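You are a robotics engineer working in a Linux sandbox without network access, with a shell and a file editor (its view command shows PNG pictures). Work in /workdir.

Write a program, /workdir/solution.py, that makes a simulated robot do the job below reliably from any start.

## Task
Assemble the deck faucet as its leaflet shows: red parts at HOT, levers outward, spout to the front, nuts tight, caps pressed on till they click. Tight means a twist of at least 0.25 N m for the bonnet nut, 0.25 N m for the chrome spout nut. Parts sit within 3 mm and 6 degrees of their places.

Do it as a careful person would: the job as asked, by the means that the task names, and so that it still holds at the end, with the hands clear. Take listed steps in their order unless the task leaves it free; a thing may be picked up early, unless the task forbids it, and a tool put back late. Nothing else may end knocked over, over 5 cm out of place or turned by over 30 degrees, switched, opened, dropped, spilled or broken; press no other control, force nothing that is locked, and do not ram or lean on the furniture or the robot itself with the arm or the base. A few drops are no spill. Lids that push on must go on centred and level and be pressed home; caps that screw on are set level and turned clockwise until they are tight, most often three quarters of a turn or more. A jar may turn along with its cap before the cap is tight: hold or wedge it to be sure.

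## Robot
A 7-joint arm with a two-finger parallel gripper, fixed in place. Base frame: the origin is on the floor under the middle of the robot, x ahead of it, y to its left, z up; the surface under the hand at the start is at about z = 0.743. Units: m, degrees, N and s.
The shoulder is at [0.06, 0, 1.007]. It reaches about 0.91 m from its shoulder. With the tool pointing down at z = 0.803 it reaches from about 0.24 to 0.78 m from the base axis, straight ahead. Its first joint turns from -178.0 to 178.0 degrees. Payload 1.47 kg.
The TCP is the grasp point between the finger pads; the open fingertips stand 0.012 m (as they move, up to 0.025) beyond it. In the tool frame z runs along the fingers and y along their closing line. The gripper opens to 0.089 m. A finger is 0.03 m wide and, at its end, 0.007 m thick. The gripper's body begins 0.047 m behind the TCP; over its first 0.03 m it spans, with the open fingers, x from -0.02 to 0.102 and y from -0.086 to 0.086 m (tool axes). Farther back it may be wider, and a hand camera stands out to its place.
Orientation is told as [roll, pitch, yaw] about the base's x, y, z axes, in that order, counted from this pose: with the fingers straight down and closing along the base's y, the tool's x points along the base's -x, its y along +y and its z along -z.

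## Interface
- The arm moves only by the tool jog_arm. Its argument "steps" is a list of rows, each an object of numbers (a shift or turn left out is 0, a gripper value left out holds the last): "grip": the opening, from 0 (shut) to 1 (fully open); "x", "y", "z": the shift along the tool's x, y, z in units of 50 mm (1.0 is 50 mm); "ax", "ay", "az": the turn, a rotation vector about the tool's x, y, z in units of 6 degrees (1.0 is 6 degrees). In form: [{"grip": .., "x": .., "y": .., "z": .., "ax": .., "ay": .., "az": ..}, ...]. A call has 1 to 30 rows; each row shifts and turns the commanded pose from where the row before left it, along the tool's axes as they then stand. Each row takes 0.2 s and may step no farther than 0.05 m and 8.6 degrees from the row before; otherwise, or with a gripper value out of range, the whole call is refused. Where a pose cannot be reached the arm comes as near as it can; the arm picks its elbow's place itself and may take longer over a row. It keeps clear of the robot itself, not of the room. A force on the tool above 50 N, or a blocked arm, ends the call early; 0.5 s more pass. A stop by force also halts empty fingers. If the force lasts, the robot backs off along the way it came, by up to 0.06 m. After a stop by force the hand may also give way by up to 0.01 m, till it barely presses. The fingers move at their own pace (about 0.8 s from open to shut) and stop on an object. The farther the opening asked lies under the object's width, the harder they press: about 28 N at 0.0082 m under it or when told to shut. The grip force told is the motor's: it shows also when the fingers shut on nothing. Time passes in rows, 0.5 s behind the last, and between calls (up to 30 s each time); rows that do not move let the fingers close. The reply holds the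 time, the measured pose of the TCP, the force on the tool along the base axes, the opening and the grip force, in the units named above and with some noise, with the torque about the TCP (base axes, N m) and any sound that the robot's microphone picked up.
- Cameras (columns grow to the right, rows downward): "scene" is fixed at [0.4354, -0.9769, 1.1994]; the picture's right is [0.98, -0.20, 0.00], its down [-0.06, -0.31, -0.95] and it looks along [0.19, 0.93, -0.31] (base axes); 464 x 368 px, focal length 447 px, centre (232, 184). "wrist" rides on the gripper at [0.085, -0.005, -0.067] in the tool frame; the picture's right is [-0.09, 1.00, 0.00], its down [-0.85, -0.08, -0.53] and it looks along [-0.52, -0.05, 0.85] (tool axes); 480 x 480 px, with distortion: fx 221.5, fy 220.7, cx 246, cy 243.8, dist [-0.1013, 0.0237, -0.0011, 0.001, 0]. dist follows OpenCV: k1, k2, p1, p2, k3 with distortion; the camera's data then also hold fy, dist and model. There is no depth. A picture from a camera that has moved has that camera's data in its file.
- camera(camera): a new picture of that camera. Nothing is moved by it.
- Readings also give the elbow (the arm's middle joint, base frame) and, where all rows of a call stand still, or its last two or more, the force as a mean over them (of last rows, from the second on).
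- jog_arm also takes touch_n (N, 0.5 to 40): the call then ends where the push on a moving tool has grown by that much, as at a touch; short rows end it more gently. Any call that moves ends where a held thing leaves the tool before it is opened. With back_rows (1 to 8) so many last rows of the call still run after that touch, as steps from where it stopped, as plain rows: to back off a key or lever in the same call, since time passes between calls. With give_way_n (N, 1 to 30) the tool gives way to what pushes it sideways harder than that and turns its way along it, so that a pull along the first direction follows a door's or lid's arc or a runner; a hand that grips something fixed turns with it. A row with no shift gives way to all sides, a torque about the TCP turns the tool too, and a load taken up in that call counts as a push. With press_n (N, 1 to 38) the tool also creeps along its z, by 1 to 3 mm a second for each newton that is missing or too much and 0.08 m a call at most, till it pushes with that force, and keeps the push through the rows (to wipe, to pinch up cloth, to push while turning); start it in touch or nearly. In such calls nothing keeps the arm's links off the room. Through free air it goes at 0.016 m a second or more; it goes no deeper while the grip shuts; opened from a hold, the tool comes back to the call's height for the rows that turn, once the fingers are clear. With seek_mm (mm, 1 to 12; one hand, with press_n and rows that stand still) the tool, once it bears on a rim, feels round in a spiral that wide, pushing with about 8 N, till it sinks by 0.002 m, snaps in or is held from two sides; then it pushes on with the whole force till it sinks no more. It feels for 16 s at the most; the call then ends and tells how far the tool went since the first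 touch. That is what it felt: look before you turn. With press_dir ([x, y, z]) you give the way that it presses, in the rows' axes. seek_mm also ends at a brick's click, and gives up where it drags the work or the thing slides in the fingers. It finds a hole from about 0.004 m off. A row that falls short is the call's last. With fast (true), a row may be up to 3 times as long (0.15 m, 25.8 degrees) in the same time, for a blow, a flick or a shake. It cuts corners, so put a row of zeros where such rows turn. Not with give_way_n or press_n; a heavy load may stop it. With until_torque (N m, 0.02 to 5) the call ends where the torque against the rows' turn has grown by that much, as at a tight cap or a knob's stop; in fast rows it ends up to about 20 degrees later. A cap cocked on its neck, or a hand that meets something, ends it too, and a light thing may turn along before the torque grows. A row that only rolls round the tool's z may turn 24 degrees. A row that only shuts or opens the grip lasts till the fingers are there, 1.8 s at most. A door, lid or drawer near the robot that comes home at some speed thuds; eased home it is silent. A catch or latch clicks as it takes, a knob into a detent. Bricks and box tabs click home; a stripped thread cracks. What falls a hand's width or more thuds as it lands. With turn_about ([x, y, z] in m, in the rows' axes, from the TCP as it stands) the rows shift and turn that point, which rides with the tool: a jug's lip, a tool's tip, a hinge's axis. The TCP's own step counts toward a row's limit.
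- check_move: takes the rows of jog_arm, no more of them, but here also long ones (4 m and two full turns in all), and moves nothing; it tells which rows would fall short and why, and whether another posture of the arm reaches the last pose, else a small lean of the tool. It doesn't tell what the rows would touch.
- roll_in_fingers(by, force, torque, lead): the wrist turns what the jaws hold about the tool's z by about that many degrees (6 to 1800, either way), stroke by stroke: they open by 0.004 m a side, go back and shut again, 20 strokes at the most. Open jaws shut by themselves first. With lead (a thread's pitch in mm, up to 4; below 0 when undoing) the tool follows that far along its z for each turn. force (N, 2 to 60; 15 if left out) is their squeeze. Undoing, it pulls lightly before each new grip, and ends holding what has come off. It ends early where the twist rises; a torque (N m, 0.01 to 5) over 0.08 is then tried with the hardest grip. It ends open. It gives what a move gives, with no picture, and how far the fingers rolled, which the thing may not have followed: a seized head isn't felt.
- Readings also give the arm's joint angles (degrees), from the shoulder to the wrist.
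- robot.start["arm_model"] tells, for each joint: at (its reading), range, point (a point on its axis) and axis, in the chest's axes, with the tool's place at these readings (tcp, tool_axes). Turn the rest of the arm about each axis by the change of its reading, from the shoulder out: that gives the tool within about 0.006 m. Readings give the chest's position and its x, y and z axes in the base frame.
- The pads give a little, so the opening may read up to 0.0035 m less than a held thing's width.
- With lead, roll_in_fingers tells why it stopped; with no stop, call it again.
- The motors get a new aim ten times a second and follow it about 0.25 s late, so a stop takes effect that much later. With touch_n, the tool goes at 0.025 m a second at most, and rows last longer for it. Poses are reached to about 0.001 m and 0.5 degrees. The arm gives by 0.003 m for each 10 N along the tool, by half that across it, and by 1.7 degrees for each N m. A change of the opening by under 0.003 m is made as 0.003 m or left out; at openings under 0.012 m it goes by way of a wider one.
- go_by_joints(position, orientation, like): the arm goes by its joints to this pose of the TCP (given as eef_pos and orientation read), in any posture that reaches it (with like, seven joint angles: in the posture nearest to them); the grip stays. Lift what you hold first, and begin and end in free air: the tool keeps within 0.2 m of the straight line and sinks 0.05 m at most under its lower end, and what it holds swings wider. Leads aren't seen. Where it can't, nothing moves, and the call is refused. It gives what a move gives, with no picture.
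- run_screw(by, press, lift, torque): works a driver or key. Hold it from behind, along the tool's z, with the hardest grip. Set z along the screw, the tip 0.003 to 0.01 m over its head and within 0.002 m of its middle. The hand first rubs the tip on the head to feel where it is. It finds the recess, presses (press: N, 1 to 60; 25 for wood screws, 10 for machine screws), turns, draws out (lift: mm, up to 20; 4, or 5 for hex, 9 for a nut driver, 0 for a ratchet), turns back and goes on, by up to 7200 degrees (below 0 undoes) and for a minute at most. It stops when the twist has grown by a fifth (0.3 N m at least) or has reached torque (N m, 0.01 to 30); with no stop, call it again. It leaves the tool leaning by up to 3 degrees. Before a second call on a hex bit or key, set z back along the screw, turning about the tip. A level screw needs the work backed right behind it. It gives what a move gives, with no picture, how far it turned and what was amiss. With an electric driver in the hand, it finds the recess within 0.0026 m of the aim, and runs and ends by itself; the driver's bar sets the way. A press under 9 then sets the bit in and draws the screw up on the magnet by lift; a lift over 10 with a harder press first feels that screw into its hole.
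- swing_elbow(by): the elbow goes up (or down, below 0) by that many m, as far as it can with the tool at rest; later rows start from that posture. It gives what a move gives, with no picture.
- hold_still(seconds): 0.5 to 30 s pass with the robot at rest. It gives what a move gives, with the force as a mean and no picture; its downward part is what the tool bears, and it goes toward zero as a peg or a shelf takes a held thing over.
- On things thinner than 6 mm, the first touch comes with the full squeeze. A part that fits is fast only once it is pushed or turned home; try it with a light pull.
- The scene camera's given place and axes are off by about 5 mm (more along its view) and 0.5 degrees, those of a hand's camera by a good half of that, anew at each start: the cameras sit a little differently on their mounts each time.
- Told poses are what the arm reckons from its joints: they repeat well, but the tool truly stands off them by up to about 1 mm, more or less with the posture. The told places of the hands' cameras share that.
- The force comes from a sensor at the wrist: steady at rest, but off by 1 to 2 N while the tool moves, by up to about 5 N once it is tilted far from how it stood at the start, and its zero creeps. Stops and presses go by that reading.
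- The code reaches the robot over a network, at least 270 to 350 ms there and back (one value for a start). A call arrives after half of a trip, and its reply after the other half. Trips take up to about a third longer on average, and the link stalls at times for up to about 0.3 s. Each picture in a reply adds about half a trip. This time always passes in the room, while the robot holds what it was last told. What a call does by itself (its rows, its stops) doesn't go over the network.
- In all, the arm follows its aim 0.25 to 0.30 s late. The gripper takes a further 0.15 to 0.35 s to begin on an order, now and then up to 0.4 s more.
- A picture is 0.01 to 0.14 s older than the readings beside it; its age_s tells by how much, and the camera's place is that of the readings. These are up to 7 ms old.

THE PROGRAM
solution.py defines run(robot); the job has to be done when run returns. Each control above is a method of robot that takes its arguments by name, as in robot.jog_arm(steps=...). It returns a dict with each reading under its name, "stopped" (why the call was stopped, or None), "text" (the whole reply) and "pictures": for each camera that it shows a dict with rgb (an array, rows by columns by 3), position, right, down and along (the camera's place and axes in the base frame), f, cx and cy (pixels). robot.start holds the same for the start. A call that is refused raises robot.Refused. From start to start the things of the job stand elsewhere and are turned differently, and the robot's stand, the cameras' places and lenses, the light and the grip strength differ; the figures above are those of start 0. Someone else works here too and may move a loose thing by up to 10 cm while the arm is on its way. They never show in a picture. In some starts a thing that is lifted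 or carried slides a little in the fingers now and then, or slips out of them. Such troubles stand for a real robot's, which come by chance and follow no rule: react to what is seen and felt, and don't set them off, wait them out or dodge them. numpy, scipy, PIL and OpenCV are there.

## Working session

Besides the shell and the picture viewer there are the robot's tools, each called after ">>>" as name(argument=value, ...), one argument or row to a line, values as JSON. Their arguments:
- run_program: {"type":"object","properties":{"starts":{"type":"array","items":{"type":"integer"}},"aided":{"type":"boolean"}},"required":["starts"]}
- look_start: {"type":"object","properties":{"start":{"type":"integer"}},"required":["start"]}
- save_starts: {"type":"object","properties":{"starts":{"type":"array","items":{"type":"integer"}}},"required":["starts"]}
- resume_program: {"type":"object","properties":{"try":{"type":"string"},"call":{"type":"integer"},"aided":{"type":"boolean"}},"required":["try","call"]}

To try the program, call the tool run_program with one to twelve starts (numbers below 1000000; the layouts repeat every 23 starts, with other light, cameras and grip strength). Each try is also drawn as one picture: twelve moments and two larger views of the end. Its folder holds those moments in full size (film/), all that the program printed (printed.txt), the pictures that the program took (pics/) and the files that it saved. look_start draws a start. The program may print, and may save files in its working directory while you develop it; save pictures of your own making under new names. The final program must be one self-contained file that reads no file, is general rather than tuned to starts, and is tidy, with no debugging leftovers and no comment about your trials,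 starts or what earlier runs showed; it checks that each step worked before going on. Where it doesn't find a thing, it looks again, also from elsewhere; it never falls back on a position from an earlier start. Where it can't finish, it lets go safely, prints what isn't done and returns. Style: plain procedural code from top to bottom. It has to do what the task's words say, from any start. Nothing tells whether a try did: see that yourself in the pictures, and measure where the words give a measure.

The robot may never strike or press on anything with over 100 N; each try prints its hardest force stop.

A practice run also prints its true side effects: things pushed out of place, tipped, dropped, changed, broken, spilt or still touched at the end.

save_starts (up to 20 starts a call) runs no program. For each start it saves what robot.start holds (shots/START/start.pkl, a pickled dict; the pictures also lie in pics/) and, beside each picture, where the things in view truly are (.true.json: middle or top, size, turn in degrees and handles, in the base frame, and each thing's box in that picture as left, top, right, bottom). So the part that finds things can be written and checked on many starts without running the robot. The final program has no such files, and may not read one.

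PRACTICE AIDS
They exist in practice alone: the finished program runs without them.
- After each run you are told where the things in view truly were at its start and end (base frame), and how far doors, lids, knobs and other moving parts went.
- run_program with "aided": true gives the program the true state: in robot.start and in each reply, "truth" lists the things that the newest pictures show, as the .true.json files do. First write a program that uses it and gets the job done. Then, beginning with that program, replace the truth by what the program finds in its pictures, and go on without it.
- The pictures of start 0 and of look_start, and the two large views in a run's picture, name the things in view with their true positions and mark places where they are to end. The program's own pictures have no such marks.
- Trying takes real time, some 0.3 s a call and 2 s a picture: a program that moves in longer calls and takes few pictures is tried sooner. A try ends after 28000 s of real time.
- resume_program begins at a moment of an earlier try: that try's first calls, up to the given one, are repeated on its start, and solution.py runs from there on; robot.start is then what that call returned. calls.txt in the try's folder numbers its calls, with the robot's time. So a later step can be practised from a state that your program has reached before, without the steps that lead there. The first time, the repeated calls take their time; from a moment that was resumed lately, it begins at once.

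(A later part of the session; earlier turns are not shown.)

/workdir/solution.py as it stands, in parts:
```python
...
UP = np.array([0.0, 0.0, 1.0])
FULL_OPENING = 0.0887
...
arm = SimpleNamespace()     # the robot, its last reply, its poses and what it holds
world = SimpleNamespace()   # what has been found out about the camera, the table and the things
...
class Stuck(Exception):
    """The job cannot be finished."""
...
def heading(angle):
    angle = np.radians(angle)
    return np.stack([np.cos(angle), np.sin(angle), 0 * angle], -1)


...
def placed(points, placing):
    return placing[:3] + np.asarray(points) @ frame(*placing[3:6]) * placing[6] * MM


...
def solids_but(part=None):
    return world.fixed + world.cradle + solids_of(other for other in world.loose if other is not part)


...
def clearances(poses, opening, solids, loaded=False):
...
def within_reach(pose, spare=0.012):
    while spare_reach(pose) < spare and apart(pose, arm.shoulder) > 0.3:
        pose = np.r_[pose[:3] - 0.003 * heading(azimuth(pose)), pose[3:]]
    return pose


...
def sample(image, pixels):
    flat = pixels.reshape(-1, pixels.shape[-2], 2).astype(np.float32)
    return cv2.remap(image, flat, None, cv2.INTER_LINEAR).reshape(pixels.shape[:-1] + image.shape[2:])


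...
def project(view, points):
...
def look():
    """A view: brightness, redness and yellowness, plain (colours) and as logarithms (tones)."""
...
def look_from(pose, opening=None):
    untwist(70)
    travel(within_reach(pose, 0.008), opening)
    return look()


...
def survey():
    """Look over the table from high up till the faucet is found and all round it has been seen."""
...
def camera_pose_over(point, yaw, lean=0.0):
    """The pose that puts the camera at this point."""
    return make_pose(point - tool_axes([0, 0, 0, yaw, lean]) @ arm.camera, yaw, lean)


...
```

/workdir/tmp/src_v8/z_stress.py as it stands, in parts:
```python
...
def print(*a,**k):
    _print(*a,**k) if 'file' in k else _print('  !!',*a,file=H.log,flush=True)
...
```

View /workdir/runs/063_start303/film.png

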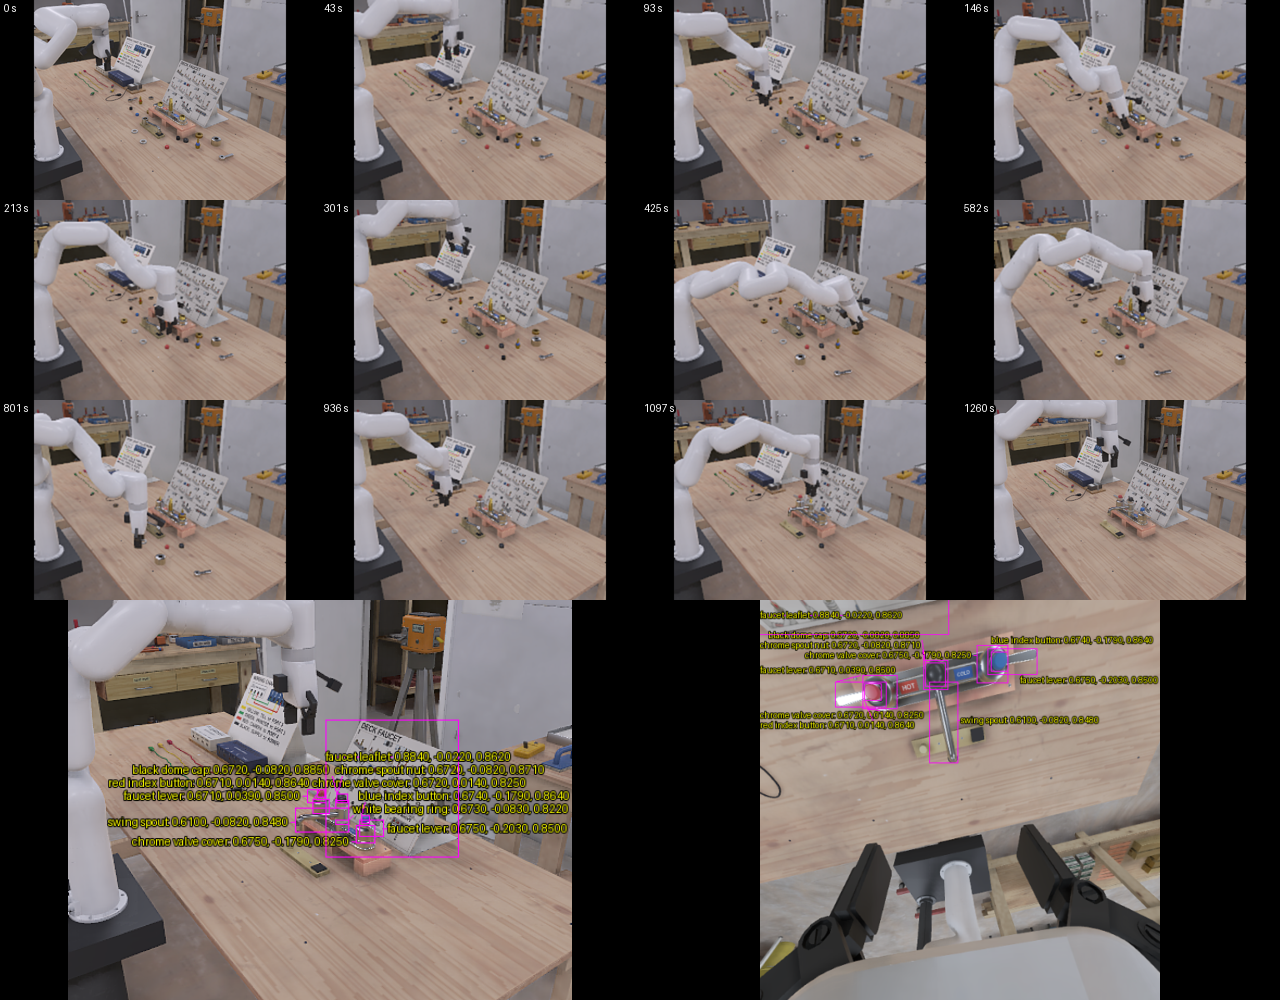

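```bash
cd /workdir && cp solution.py tmp/final_1.py && ls runs/063_start303 runs/063_start303/film && ls runs/063_start303/pics | tail -3 && tail -32 runs/063_start303/calls.txt | cut -c1-200; ls dev
```

```text
runs/063_start303:
calls.txt
film
film.png
pics
printed.txt
solution.py

runs/063_start303/film:
00_0s.png
01_43s.png
02_93s.png
03_146s.png
04_213s.png
05_301s.png
06_425s.png
07_582s.png
08_801s.png
09_936s.png
10_1097s.png
11_1260s.png
571_wrist.png
573_wrist.json
573_wrist.png
504 1186.9 s jog_arm
505 1192.4 s jog_arm
506 1194.9 s jog_arm
507 1198.8 s jog_arm
508 1200.1 s jog_arm
509 1201.8 s jog_arm
510 1206.7 s jog_arm
511 1208.2 s jog_arm
512 1210.3 s jog_arm
513 1211.7 s jog_arm
514 1217.4 s jog_arm
515 1217.8 s camera
516 1220.9 s jog_arm
517 1221.3 s camera
518 1222.9 s jog_arm
519 1225.1 s jog_arm
520 1227.1 s jog_arm
521 1228.3 s jog_arm
522 1232.7 s jog_arm
523 1234.0 s jog_arm
524 1236.8 s jog_arm
525 1238.5 s jog_arm
526 1239.8 s jog_arm
527 1241.6 s jog_arm
528 1243.6 s jog_arm
529 1245.8 s jog_arm
530 1248.5 s jog_arm
531 1251.2 s jog_arm
532 1253.5 s jog_arm
533 1254.7 s jog_arm
534 1256.4 s jog_arm
535 1259.5 s jog_arm
build.sh
cal_test.py
cal_test2.py
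closeset.py
data.py
drops.py
ed.py
end.py
gstat.py
guess.py
lens.py
lg.py
lib0.py
lib1.py
lq.py
m1.py
m2.py
mc.py
mc2.py
mkclose.py
mklay.py
off.py
pics.py
plot_layouts.py
reg.py
reinspect.py
res.py
resume.py
sets.py
sheet.py
slips.py
sp.py
spots.py
stock.py
swing.py
top.py
tr.py
trouble.py
truth.py
vis0.py
where.py
```

```bash
cd /workdir && cmp solution.py tmp/final_1.py && cat dev/sheet.py | head -30; cp tmp/final_1.py solution.py && cat >> solution.py <<'E'


def take_stock():
    survey()
    leaflet = world.fixed[4][0]
    out = []
    for y in (100, -100):
        target = placed((0.52 * 200, y, 200), leaflet)
        for back, high, lean in ((0.15, 0.1, 70), (0.15, 0.14, 60), (0.16, 0.18, 50), (0.18, 0.22, 45)):
            pose = within_reach(camera_pose_over(target - back * heading(leaflet[3]) + high * UP, leaflet[3], lean))
            if clearances([pose], FULL_OPENING, solids_but())[0] > 0.03:
                break
        look_from(pose)
        view = look()
        rgb = arm.robot.camera(camera="wrist")["pictures"]["wrist"]["rgb"]
        zs, ys = np.arange(245, 150, -0.36), np.arange(y + 115, y - 115, -0.4)
        pts = np.array([[(0.522 * z, yy, z) for yy in ys] for z in zs])
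        out.append(sample(np.float32(rgb), project(view, placed(pts, leaflet))))
    cv2.imwrite("row.png", np.hstack(out)[..., ::-1])
    raise Stuck("end of test")
STEPS = []
E
```

```text
import sys,glob,numpy as np,cv2
# usage: sheet.py rundir idxs(comma or a-b) [cols] [crop x0,y0,x1,y1] [scale]
run=sys.argv[1]
if not run.startswith('runs'): run=glob.glob(f'/workdir/runs/{int(run):03d}_*')[0]
f=sorted(glob.glob(run+'/pics/*wrist.png'),key=lambda s:int(s.split('/')[-1].split('_')[0]))[1:]
idx=[]
for a in sys.argv[2].split(','):
    if '-' in a: u,v=a.split('-'); idx+=list(range(int(u),min(int(v)+1,len(f))))
    else: idx.append(int(a))
cols=int(sys.argv[3]) if len(sys.argv)>3 else 4
crop=[int(v) for v in sys.argv[4].split(',')] if len(sys.argv)>4 else [0,0,480,480]
k=float(sys.argv[5]) if len(sys.argv)>5 else 1
ims=[]
for i in idx:
    im=cv2.imread(f[i])[crop[1]:crop[3],crop[0]:crop[2]]
    im=cv2.resize(im,None,fx=k,fy=k,interpolation=cv2.INTER_CUBIC if k>1 else cv2.INTER_AREA)
    cv2.putText(im,str(i),(3,16),0,0.55,(0,255,0),2); ims.append(im)
while len(ims)%cols: ims.append(ims[0]*0)
cv2.imwrite('/workdir/tmp/s.png',np.vstack([np.hstack(ims[i:i+cols]) for i in range(0,len(ims),cols)]))
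print(len(f),'pictures')
```

```bash
cd /workdir && tail -22 solution.py | head -6
```

```text
        print(f"The hand could not be withdrawn: {trouble}.")


def take_stock():
    survey()
    leaflet = world.fixed[4][0]
```

>>> run_program(
  starts=[200,201,202,203,204,205,206,207],
  aided=true,
)

```text
start 200: the program ran to its end; ended at 80 s after 35 calls; force stops 0; side effects: none; picture: runs/064_start200/film.png
truly, at the start (base frame, m): rubber valve seat middle [0.54, 0.096, 0.746], turned -99.0 degrees; red valve cartridge middle [0.548, 0.217, 0.765], turned -81.0 degrees; chrome valve cover middle [0.677, 0.092, 0.754], turned -120.0 degrees; faucet lever middle [0.741, 0.217, 0.746], turned -13.0 degrees; white bearing ring middle [0.45, -0.009, 0.742], turned -72.0 degrees; rubber valve seat middle [0.445, -0.188, 0.746], turned -78.0 degrees; blue valve cartridge middle [0.584, -0.324, 0.765], turned -127.0 degrees; chrome valve cover middle [0.601, -0.501, 0.754], turned -77.0 degrees; faucet lever middle [0.692, -0.516, 0.746], turned -26.0 degrees; white bearing ring middle [0.535, -0.27, 0.742], turned -111.0 degrees; swing spout middle [0.52, -0.13, 0.774], turned -7.0 degrees; bonnet nut middle [0.726, -0.024, 0.745], turned -110.0 degrees; red index button middle [0.729, -0.38, 0.744], turned -95.0 degrees; bonnet nut middle [0.456, -0.341, 0.745], turned -88.0 degrees; blue index button middle [0.695, -0.337, 0.744], turned -139.0 degrees; chrome spout nut middle [0.742, 0.121, 0.744], turned -89.0 degrees
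truly, at the end (base frame, m): rubber valve seat middle [0.54, 0.096, 0.746], turned -99.0 degrees; red valve cartridge middle [0.548, 0.217, 0.765], turned -81.0 degrees; chrome valve cover middle [0.677, 0.092, 0.754], turned -120.0 degrees; faucet lever middle [0.741, 0.217, 0.746], turned -13.0 degrees; white bearing ring middle [0.45, -0.009, 0.742], turned -72.0 degrees; rubber valve seat middle [0.445, -0.188, 0.746], turned -78.0 degrees; blue valve cartridge middle [0.584, -0.324, 0.765], turned -127.0 degrees; chrome valve cover middle [0.601, -0.501, 0.754], turned -77.0 degrees; faucet lever middle [0.692, -0.516, 0.746], turned -26.0 degrees; white bearing ring middle [0.535, -0.27, 0.742], turned -111.0 degrees; swing spout middle [0.52, -0.13, 0.774], turned -7.0 degrees; bonnet nut middle [0.726, -0.024, 0.745], turned -110.0 degrees; red index button middle [0.729, -0.38, 0.744], turned -95.0 degrees; bonnet nut middle [0.456, -0.341, 0.745], turned -88.0 degrees; blue index button middle [0.695, -0.337, 0.744], turned -139.0 degrees; chrome spout nut middle [0.742, 0.121, 0.744], turned -89.0 degrees
[ WARN:0@64.841] global loadsave.cpp:1063 imwrite_ Unsupported depth image for selected encoder is fallbacked to CV_8U.
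Stopped: end of test. Not done:

start 201: the program ran to its end; ended at 76 s after 35 calls; force stops 0; side effects: none; picture: runs/064_start201/film.png
truly, at the start (base frame, m): rubber valve seat middle [0.57, 0.146, 0.742], turned -100.0 degrees; red valve cartridge middle [0.671, 0.288, 0.762], turned -47.0 degrees; chrome valve cover middle [0.719, 0.174, 0.751], turned -94.0 degrees; faucet lever middle [0.598, 0.374, 0.742], turned 32.0 degrees; white bearing ring middle [0.545, -0.225, 0.738], turned -71.0 degrees; rubber valve seat middle [0.448, -0.205, 0.742], turned -31.0 degrees; blue valve cartridge middle [0.718, -0.211, 0.762], turned -140.0 degrees; chrome valve cover middle [0.854, -0.268, 0.751], turned -90.0 degrees; faucet lever middle [0.658, -0.393, 0.742], turned -5.0 degrees; white bearing ring middle [0.588, -0.167, 0.738], turned -85.0 degrees; swing spout middle [0.552, -0.033, 0.771], turned 3.0 degrees; bonnet nut middle [0.659, 0.161, 0.742], turned -78.0 degrees; red index button middle [0.688, -0.318, 0.74], turned -70.0 degrees; bonnet nut middle [0.681, -0.249, 0.742], turned -91.0 degrees; blue index button middle [0.547, 0.326, 0.74], turned -127.0 degrees; chrome spout nut middle [0.73, 0.297, 0.74], turned -82.0 degrees
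truly, at the end (base frame, m): rubber valve seat middle [0.57, 0.146, 0.742], turned -100.0 degrees; red valve cartridge middle [0.671, 0.288, 0.762], turned -47.0 degrees; chrome valve cover middle [0.719, 0.174, 0.751], turned -94.0 degrees; faucet lever middle [0.598, 0.374, 0.742], turned 32.0 degrees; white bearing ring middle [0.545, -0.225, 0.738], turned -71.0 degrees; rubber valve seat middle [0.448, -0.205, 0.742], turned -31.0 degrees; blue valve cartridge middle [0.718, -0.211, 0.762], turned -140.0 degrees; chrome valve cover middle [0.854, -0.268, 0.751], turned -90.0 degrees; faucet lever middle [0.658, -0.393, 0.742], turned -5.0 degrees; white bearing ring middle [0.588, -0.167, 0.738], turned -85.0 degrees; swing spout middle [0.552, -0.033, 0.771], turned 3.0 degrees; bonnet nut middle [0.659, 0.161, 0.742], turned -78.0 degrees; red index button middle [0.688, -0.318, 0.74], turned -70.0 degrees; bonnet nut middle [0.681, -0.249, 0.742], turned -91.0 degrees; blue index button middle [0.547, 0.326, 0.74], turned -127.0 degrees; chrome spout nut middle [0.73, 0.297, 0.74], turned -82.0 degrees
[ WARN:0@59.242] global loadsave.cpp:1063 imwrite_ Unsupported depth image for selected encoder is fallbacked to CV_8U.
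Stopped: end of test. Not done:

start 202: the program ran to its end; ended at 80 s after 35 calls; force stops 0; side effects: none; picture: runs/064_start202/film.png
truly, at the start (base frame, m): rubber valve seat middle [0.537, 0.368, 0.748], turned -104.0 degrees; red valve cartridge middle [0.593, 0.451, 0.766], turned -45.0 degrees; chrome valve cover middle [0.693, 0.331, 0.756], turned -90.0 degrees; faucet lever middle [0.631, 0.549, 0.748], turned -30.0 degrees; white bearing ring middle [0.595, 0.169, 0.744], turned -69.0 degrees; rubber valve seat middle [0.596, -0.121, 0.748], turned -96.0 degrees; blue valve cartridge middle [0.72, -0.042, 0.766], turned -90.0 degrees; chrome valve cover middle [0.814, -0.144, 0.756], turned -40.0 degrees; faucet lever middle [0.6, -0.318, 0.748], turned 42.0 degrees; white bearing ring middle [0.675, -0.052, 0.744], turned -50.0 degrees; swing spout middle [0.541, 0.109, 0.774], turned 8.0 degrees; bonnet nut middle [0.617, 0.363, 0.748], turned -77.0 degrees; red index button middle [0.546, -0.208, 0.747], turned -91.0 degrees; bonnet nut middle [0.676, -0.206, 0.748], turned -58.0 degrees; blue index button middle [0.603, 0.277, 0.747], turned -59.0 degrees; chrome spout nut middle [0.65, 0.468, 0.746], turned -70.0 degrees
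truly, at the end (base frame, m): rubber valve seat middle [0.537, 0.368, 0.748], turned -104.0 degrees; red valve cartridge middle [0.593, 0.451, 0.766], turned -45.0 degrees; chrome valve cover middle [0.693, 0.331, 0.756], turned -90.0 degrees; faucet lever middle [0.631, 0.549, 0.748], turned -30.0 degrees; white bearing ring middle [0.595, 0.169, 0.744], turned -69.0 degrees; rubber valve seat middle [0.596, -0.121, 0.748], turned -96.0 degrees; blue valve cartridge middle [0.72, -0.042, 0.766], turned -90.0 degrees; chrome valve cover middle [0.814, -0.144, 0.756], turned -40.0 degrees; faucet lever middle [0.6, -0.318, 0.748], turned 42.0 degrees; white bearing ring middle [0.675, -0.052, 0.744], turned -50.0 degrees; swing spout middle [0.541, 0.109, 0.774], turned 8.0 degrees; bonnet nut middle [0.617, 0.363, 0.748], turned -77.0 degrees; red index button middle [0.546, -0.208, 0.747], turned -91.0 degrees; bonnet nut middle [0.676, -0.206, 0.748], turned -58.0 degrees; chrome spout nut middle [0.65, 0.468, 0.746], turned -70.0 degrees; black dome cap middle [0.741, -0.104, 0.748], turned -48.0 degrees
[ WARN:0@60.958] global loadsave.cpp:1063 imwrite_ Unsupported depth image for selected encoder is fallbacked to CV_8U.
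Stopped: end of test. Not done:

start 203: the program ran to its end; ended at 81 s after 35 calls; force stops 0; side effects: none; picture: runs/064_start203/film.png
truly, at the start (base frame, m): rubber valve seat middle [0.578, 0.119, 0.749], turned -106.0 degrees; red valve cartridge middle [0.724, 0.248, 0.769], turned -89.0 degrees; chrome valve cover middle [0.754, 0.139, 0.758], turned -92.0 degrees; faucet lever middle [0.66, 0.341, 0.749], turned -28.0 degrees; white bearing ring middle [0.477, 0.07, 0.745], turned -135.0 degrees; rubber valve seat middle [0.514, -0.297, 0.749], turned -101.0 degrees; blue valve cartridge middle [0.671, -0.252, 0.769], turned -127.0 degrees; chrome valve cover middle [0.834, -0.308, 0.758], turned -115.0 degrees; faucet lever middle [0.586, -0.426, 0.749], turned 27.0 degrees; white bearing ring middle [0.501, -0.23, 0.745], turned -95.0 degrees; swing spout middle [0.538, -0.063, 0.778], turned -5.0 degrees; bonnet nut middle [0.65, 0.123, 0.749], turned -85.0 degrees; red index button middle [0.434, -0.308, 0.747], turned -119.0 degrees; bonnet nut middle [0.623, -0.364, 0.749], turned -72.0 degrees; blue index button middle [0.462, 0.176, 0.747], turned -97.0 degrees; chrome spout nut middle [0.844, 0.186, 0.747], turned -111.0 degrees
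truly, at the end (base frame, m): rubber valve seat middle [0.578, 0.119, 0.749], turned -106.0 degrees; red valve cartridge middle [0.724, 0.248, 0.769], turned -89.0 degrees; chrome valve cover middle [0.754, 0.139, 0.758], turned -92.0 degrees; faucet lever middle [0.66, 0.341, 0.749], turned -28.0 degrees; white bearing ring middle [0.477, 0.07, 0.745], turned -135.0 degrees; rubber valve seat middle [0.514, -0.297, 0.749], turned -101.0 degrees; blue valve cartridge middle [0.671, -0.252, 0.769], turned -127.0 degrees; chrome valve cover middle [0.834, -0.308, 0.758], turned -115.0 degrees; faucet lever middle [0.586, -0.426, 0.749], turned 27.0 degrees; white bearing ring middle [0.501, -0.23, 0.745], turned -95.0 degrees; swing spout middle [0.538, -0.063, 0.778], turned -5.0 degrees; bonnet nut middle [0.65, 0.123, 0.749], turned -85.0 degrees; red index button middle [0.434, -0.308, 0.747], turned -119.0 degrees; bonnet nut middle [0.623, -0.364, 0.749], turned -72.0 degrees; blue index button middle [0.462, 0.176, 0.747], turned -97.0 degrees; chrome spout nut middle [0.844, 0.186, 0.747], turned -111.0 degrees
[ WARN:0@60.852] global loadsave.cpp:1063 imwrite_ Unsupported depth image for selected encoder is fallbacked to CV_8U.
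Stopped: end of test. Not done:

start 204: the program ran to its end; ended at 82 s after 35 calls; force stops 0; side effects: none; picture: runs/064_start204/film.png
truly, at the start (base frame, m): rubber valve seat middle [0.592, 0.088, 0.758], turned -84.0 degrees; red valve cartridge middle [0.636, -0.32, 0.777], turned -78.0 degrees; chrome valve cover middle [0.723, 0.012, 0.766], turned -75.0 degrees; faucet lever middle [0.605, 0.244, 0.758], turned -21.0 degrees; white bearing ring middle [0.511, 0.04, 0.754], turned -57.0 degrees; rubber valve seat middle [0.538, -0.355, 0.758], turned -75.0 degrees; blue valve cartridge middle [0.652, 0.198, 0.777], turned -113.0 degrees; chrome valve cover middle [0.724, -0.419, 0.766], turned -145.0 degrees; faucet lever middle [0.628, -0.516, 0.758], turned -17.0 degrees; white bearing ring middle [0.449, -0.315, 0.754], turned -97.0 degrees; swing spout middle [0.52, -0.125, 0.786], turned -6.0 degrees; bonnet nut middle [0.646, 0.092, 0.757], turned -87.0 degrees; red index button middle [0.715, 0.134, 0.756], turned -60.0 degrees; bonnet nut middle [0.617, -0.408, 0.757], turned -117.0 degrees; blue index button middle [0.495, 0.101, 0.756], turned -99.0 degrees; chrome spout nut middle [0.535, -0.462, 0.756], turned -76.0 degrees
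truly, at the end (base frame, m): rubber valve seat middle [0.592, 0.088, 0.758], turned -84.0 degrees; red valve cartridge middle [0.636, -0.32, 0.777], turned -78.0 degrees; chrome valve cover middle [0.723, 0.012, 0.766], turned -75.0 degrees; faucet lever middle [0.605, 0.244, 0.758], turned -21.0 degrees; white bearing ring middle [0.511, 0.04, 0.754], turned -57.0 degrees; rubber valve seat middle [0.538, -0.355, 0.758], turned -75.0 degrees; blue valve cartridge middle [0.652, 0.198, 0.777], turned -113.0 degrees; chrome valve cover middle [0.724, -0.419, 0.766], turned -145.0 degrees; faucet lever middle [0.628, -0.516, 0.758], turned -17.0 degrees; white bearing ring middle [0.449, -0.315, 0.754], turned -97.0 degrees; swing spout middle [0.52, -0.125, 0.786], turned -6.0 degrees; bonnet nut middle [0.646, 0.092, 0.757], turned -87.0 degrees; red index button middle [0.715, 0.134, 0.756], turned -60.0 degrees; bonnet nut middle [0.617, -0.408, 0.757], turned -117.0 degrees; blue index button middle [0.495, 0.101, 0.756], turned -99.0 degrees; chrome spout nut middle [0.535, -0.462, 0.756], turned -76.0 degrees
[ WARN:0@65.695] global loadsave.cpp:1063 imwrite_ Unsupported depth image for selected encoder is fallbacked to CV_8U.
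Stopped: end of test. Not done:

start 205: the program ran to its end; ended at 87 s after 37 calls; force stops 0; side effects: none; picture: runs/064_start205/film.png
truly, at the start (base frame, m): rubber valve seat middle [0.448, -0.016, 0.744], turned -83.0 degrees; red valve cartridge middle [0.691, -0.329, 0.763], turned -44.0 degrees; chrome valve cover middle [0.668, 0.033, 0.752], turned -96.0 degrees; faucet lever middle [0.818, 0.165, 0.744], turned -44.0 degrees; white bearing ring middle [0.51, -0.066, 0.74], turned -113.0 degrees; rubber valve seat middle [0.474, -0.281, 0.744], turned -88.0 degrees; blue valve cartridge middle [0.665, 0.126, 0.763], turned 179.0 degrees; chrome valve cover middle [0.554, -0.425, 0.752], turned -125.0 degrees; faucet lever middle [0.626, -0.578, 0.744], turned 11.0 degrees; white bearing ring middle [0.429, -0.272, 0.74], turned -103.0 degrees; swing spout middle [0.512, -0.177, 0.771], turned -18.0 degrees; bonnet nut middle [0.77, 0.055, 0.744], turned -132.0 degrees; red index button middle [0.405, -0.496, 0.743], turned -93.0 degrees; bonnet nut middle [0.541, -0.521, 0.744], turned -82.0 degrees; blue index button middle [0.604, 0.142, 0.743], turned -88.0 degrees; chrome spout nut middle [0.657, -0.028, 0.742], turned -84.0 degrees
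truly, at the end (base frame, m): rubber valve seat middle [0.448, -0.016, 0.744], turned -83.0 degrees; red valve cartridge middle [0.691, -0.329, 0.763], turned -44.0 degrees; chrome valve cover middle [0.668, 0.033, 0.752], turned -96.0 degrees; faucet lever middle [0.818, 0.165, 0.744], turned -44.0 degrees; white bearing ring middle [0.51, -0.066, 0.74], turned -113.0 degrees; rubber valve seat middle [0.474, -0.281, 0.744], turned -88.0 degrees; blue valve cartridge middle [0.665, 0.126, 0.763], turned 179.0 degrees; chrome valve cover middle [0.554, -0.425, 0.752], turned -125.0 degrees; faucet lever middle [0.626, -0.578, 0.744], turned 11.0 degrees; white bearing ring middle [0.429, -0.272, 0.74], turned -103.0 degrees; swing spout middle [0.512, -0.177, 0.771], turned -18.0 degrees; bonnet nut middle [0.77, 0.055, 0.744], turned -132.0 degrees; red index button middle [0.405, -0.496, 0.743], turned -93.0 degrees; bonnet nut middle [0.541, -0.521, 0.744], turned -82.0 degrees; blue index button middle [0.604, 0.142, 0.743], turned -88.0 degrees; chrome spout nut middle [0.657, -0.028, 0.742], turned -84.0 degrees
[ WARN:0@69.539] global loadsave.cpp:1063 imwrite_ Unsupported depth image for selected encoder is fallbacked to CV_8U.
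Stopped: end of test. Not done:

start 206: the program ran to its end; ended at 81 s after 35 calls; force stops 0; side effects: none; picture: runs/064_start206/film.png
truly, at the start (base frame, m): rubber valve seat middle [0.611, 0.1, 0.745], turned -77.0 degrees; red valve cartridge middle [0.635, -0.309, 0.763], turned -99.0 degrees; chrome valve cover middle [0.726, 0.067, 0.752], turned -81.0 degrees; faucet lever middle [0.599, 0.246, 0.745], turned -11.0 degrees; white bearing ring middle [0.601, -0.004, 0.741], turned -109.0 degrees; rubber valve seat middle [0.442, -0.292, 0.745], turned -64.0 degrees; blue valve cartridge middle [0.671, 0.086, 0.763], turned -106.0 degrees; chrome valve cover middle [0.709, -0.439, 0.752], turned -121.0 degrees; faucet lever middle [0.73, -0.535, 0.745], turned 35.0 degrees; white bearing ring middle [0.446, -0.2, 0.741], turned -88.0 degrees; swing spout middle [0.531, -0.133, 0.772], turned -6.0 degrees; bonnet nut middle [0.737, -0.006, 0.744], turned -111.0 degrees; red index button middle [0.553, -0.443, 0.743], turned -68.0 degrees; bonnet nut middle [0.59, -0.501, 0.744], turned -100.0 degrees; blue index button middle [0.672, 0.145, 0.743], turned -96.0 degrees; chrome spout nut middle [0.756, 0.135, 0.743], turned -57.0 degrees
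truly, at the end (base frame, m): rubber valve seat middle [0.611, 0.1, 0.745], turned -77.0 degrees; red valve cartridge middle [0.635, -0.309, 0.763], turned -99.0 degrees; chrome valve cover middle [0.726, 0.067, 0.752], turned -81.0 degrees; faucet lever middle [0.599, 0.246, 0.745], turned -11.0 degrees; white bearing ring middle [0.601, -0.004, 0.741], turned -109.0 degrees; rubber valve seat middle [0.442, -0.292, 0.745], turned -64.0 degrees; blue valve cartridge middle [0.671, 0.086, 0.763], turned -106.0 degrees; chrome valve cover middle [0.709, -0.439, 0.752], turned -121.0 degrees; faucet lever middle [0.73, -0.535, 0.745], turned 35.0 degrees; white bearing ring middle [0.446, -0.2, 0.741], turned -88.0 degrees; swing spout middle [0.531, -0.133, 0.772], turned -6.0 degrees; bonnet nut middle [0.737, -0.006, 0.744], turned -111.0 degrees; red index button middle [0.553, -0.443, 0.743], turned -68.0 degrees; bonnet nut middle [0.59, -0.501, 0.744], turned -100.0 degrees; blue index button middle [0.672, 0.145, 0.743], turned -96.0 degrees; chrome spout nut middle [0.756, 0.135, 0.743], turned -57.0 degrees
[ WARN:0@62.877] global loadsave.cpp:1063 imwrite_ Unsupported depth image for selected encoder is fallbacked to CV_8U.
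Stopped: end of test. Not done:

start 207: the program ran to its end; ended at 83 s after 35 calls; force stops 0; side effects: none; picture: runs/064_start207/film.png
truly, at the start (base frame, m): rubber valve seat middle [0.52, 0.131, 0.751], turned -129.0 degrees; red valve cartridge middle [0.633, -0.301, 0.769], turned -86.0 degrees; chrome valve cover middle [0.72, 0.17, 0.759], turned -69.0 degrees; faucet lever middle [0.672, 0.382, 0.751], turned 19.0 degrees; white bearing ring middle [0.488, 0.096, 0.747], turned -87.0 degrees; rubber valve seat middle [0.661, 0.277, 0.751], turned -112.0 degrees; blue valve cartridge middle [0.601, 0.222, 0.769], turned -102.0 degrees; chrome valve cover middle [0.877, -0.268, 0.759], turned -99.0 degrees; faucet lever middle [0.805, -0.418, 0.751], turned 30.0 degrees; white bearing ring middle [0.549, -0.323, 0.747], turned -39.0 degrees; swing spout middle [0.55, -0.047, 0.778], turned 5.0 degrees; bonnet nut middle [0.615, 0.168, 0.75], turned -56.0 degrees; red index button middle [0.559, -0.214, 0.749], turned -90.0 degrees; bonnet nut middle [0.693, -0.356, 0.75], turned -75.0 degrees; blue index button middle [0.657, -0.242, 0.749], turned -104.0 degrees; chrome spout nut middle [0.839, -0.217, 0.749], turned -55.0 degrees
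truly, at the end (base frame, m): rubber valve seat middle [0.52, 0.131, 0.751], turned -129.0 degrees; red valve cartridge middle [0.633, -0.301, 0.769], turned -86.0 degrees; chrome valve cover middle [0.72, 0.17, 0.759], turned -69.0 degrees; faucet lever middle [0.672, 0.382, 0.751], turned 19.0 degrees; white bearing ring middle [0.488, 0.096, 0.747], turned -87.0 degrees; rubber valve seat middle [0.661, 0.277, 0.751], turned -112.0 degrees; blue valve cartridge middle [0.601, 0.222, 0.769], turned -102.0 degrees; chrome valve cover middle [0.877, -0.268, 0.759], turned -99.0 degrees; faucet lever middle [0.805, -0.418, 0.751], turned 30.0 degrees; white bearing ring middle [0.549, -0.323, 0.747], turned -39.0 degrees; swing spout middle [0.55, -0.047, 0.778], turned 5.0 degrees; bonnet nut middle [0.615, 0.168, 0.75], turned -56.0 degrees; red index button middle [0.559, -0.214, 0.749], turned -90.0 degrees; bonnet nut middle [0.693, -0.356, 0.75], turned -75.0 degrees; blue index button middle [0.657, -0.242, 0.749], turned -104.0 degrees; chrome spout nut middle [0.839, -0.217, 0.749], turned -55.0 degrees
[ WARN:0@64.065] global loadsave.cpp:1063 imwrite_ Unsupported depth image for selected encoder is fallbacked to CV_8U.
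Stopped: end of test. Not done:
```

```bash
cd /workdir && cp tmp/final_1.py solution.py && python3 - <<'E'
import glob,cv2,numpy as np
f=sorted(glob.glob('runs/*_start20?/row.png')); print(f)
cv2.imwrite('tmp/s.png',np.vstack([cv2.resize(cv2.imread(x),None,fx=0.85,fy=0.85,interpolation=cv2.INTER_AREA) for x in f]))
E
```

```text
['runs/064_start200/row.png', 'runs/064_start201/row.png', 'runs/064_start202/row.png', 'runs/064_start203/row.png', 'runs/064_start204/row.png', 'runs/064_start205/row.png', 'runs/064_start206/row.png', 'runs/064_start207/row.png']
```

View /workdir/tmp/s.png

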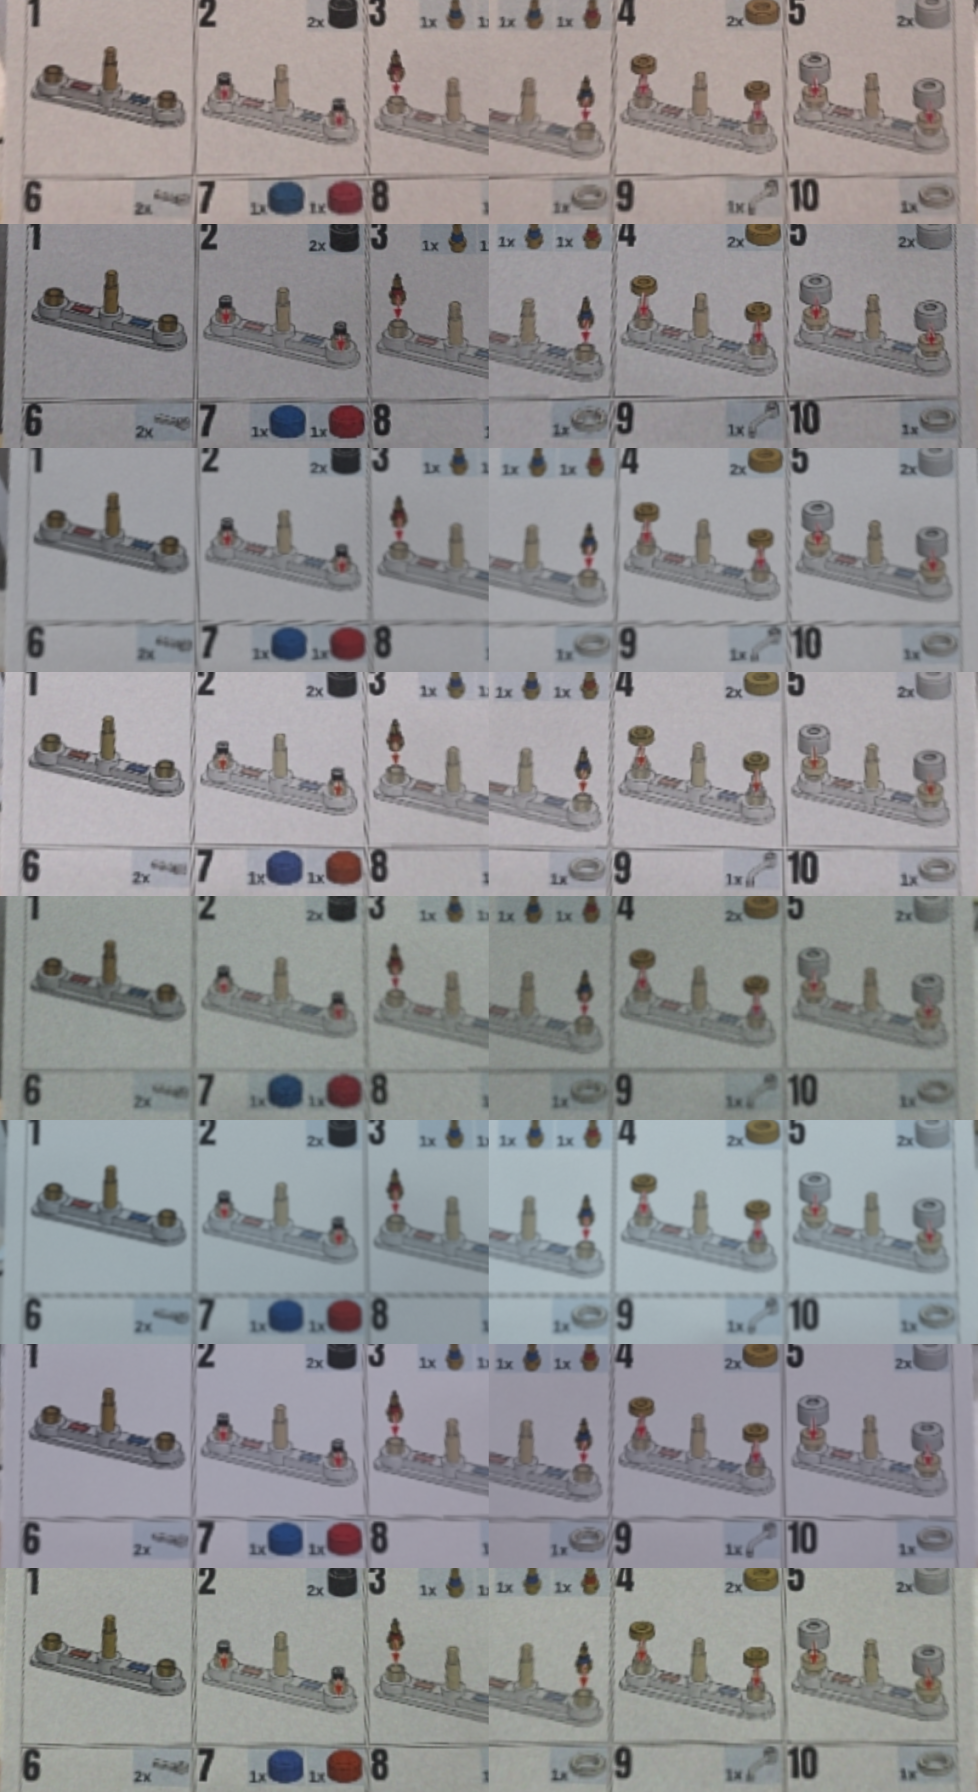

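```bash
cd /workdir && cmp solution.py tmp/final_1.py && echo same
```

```text
same
```

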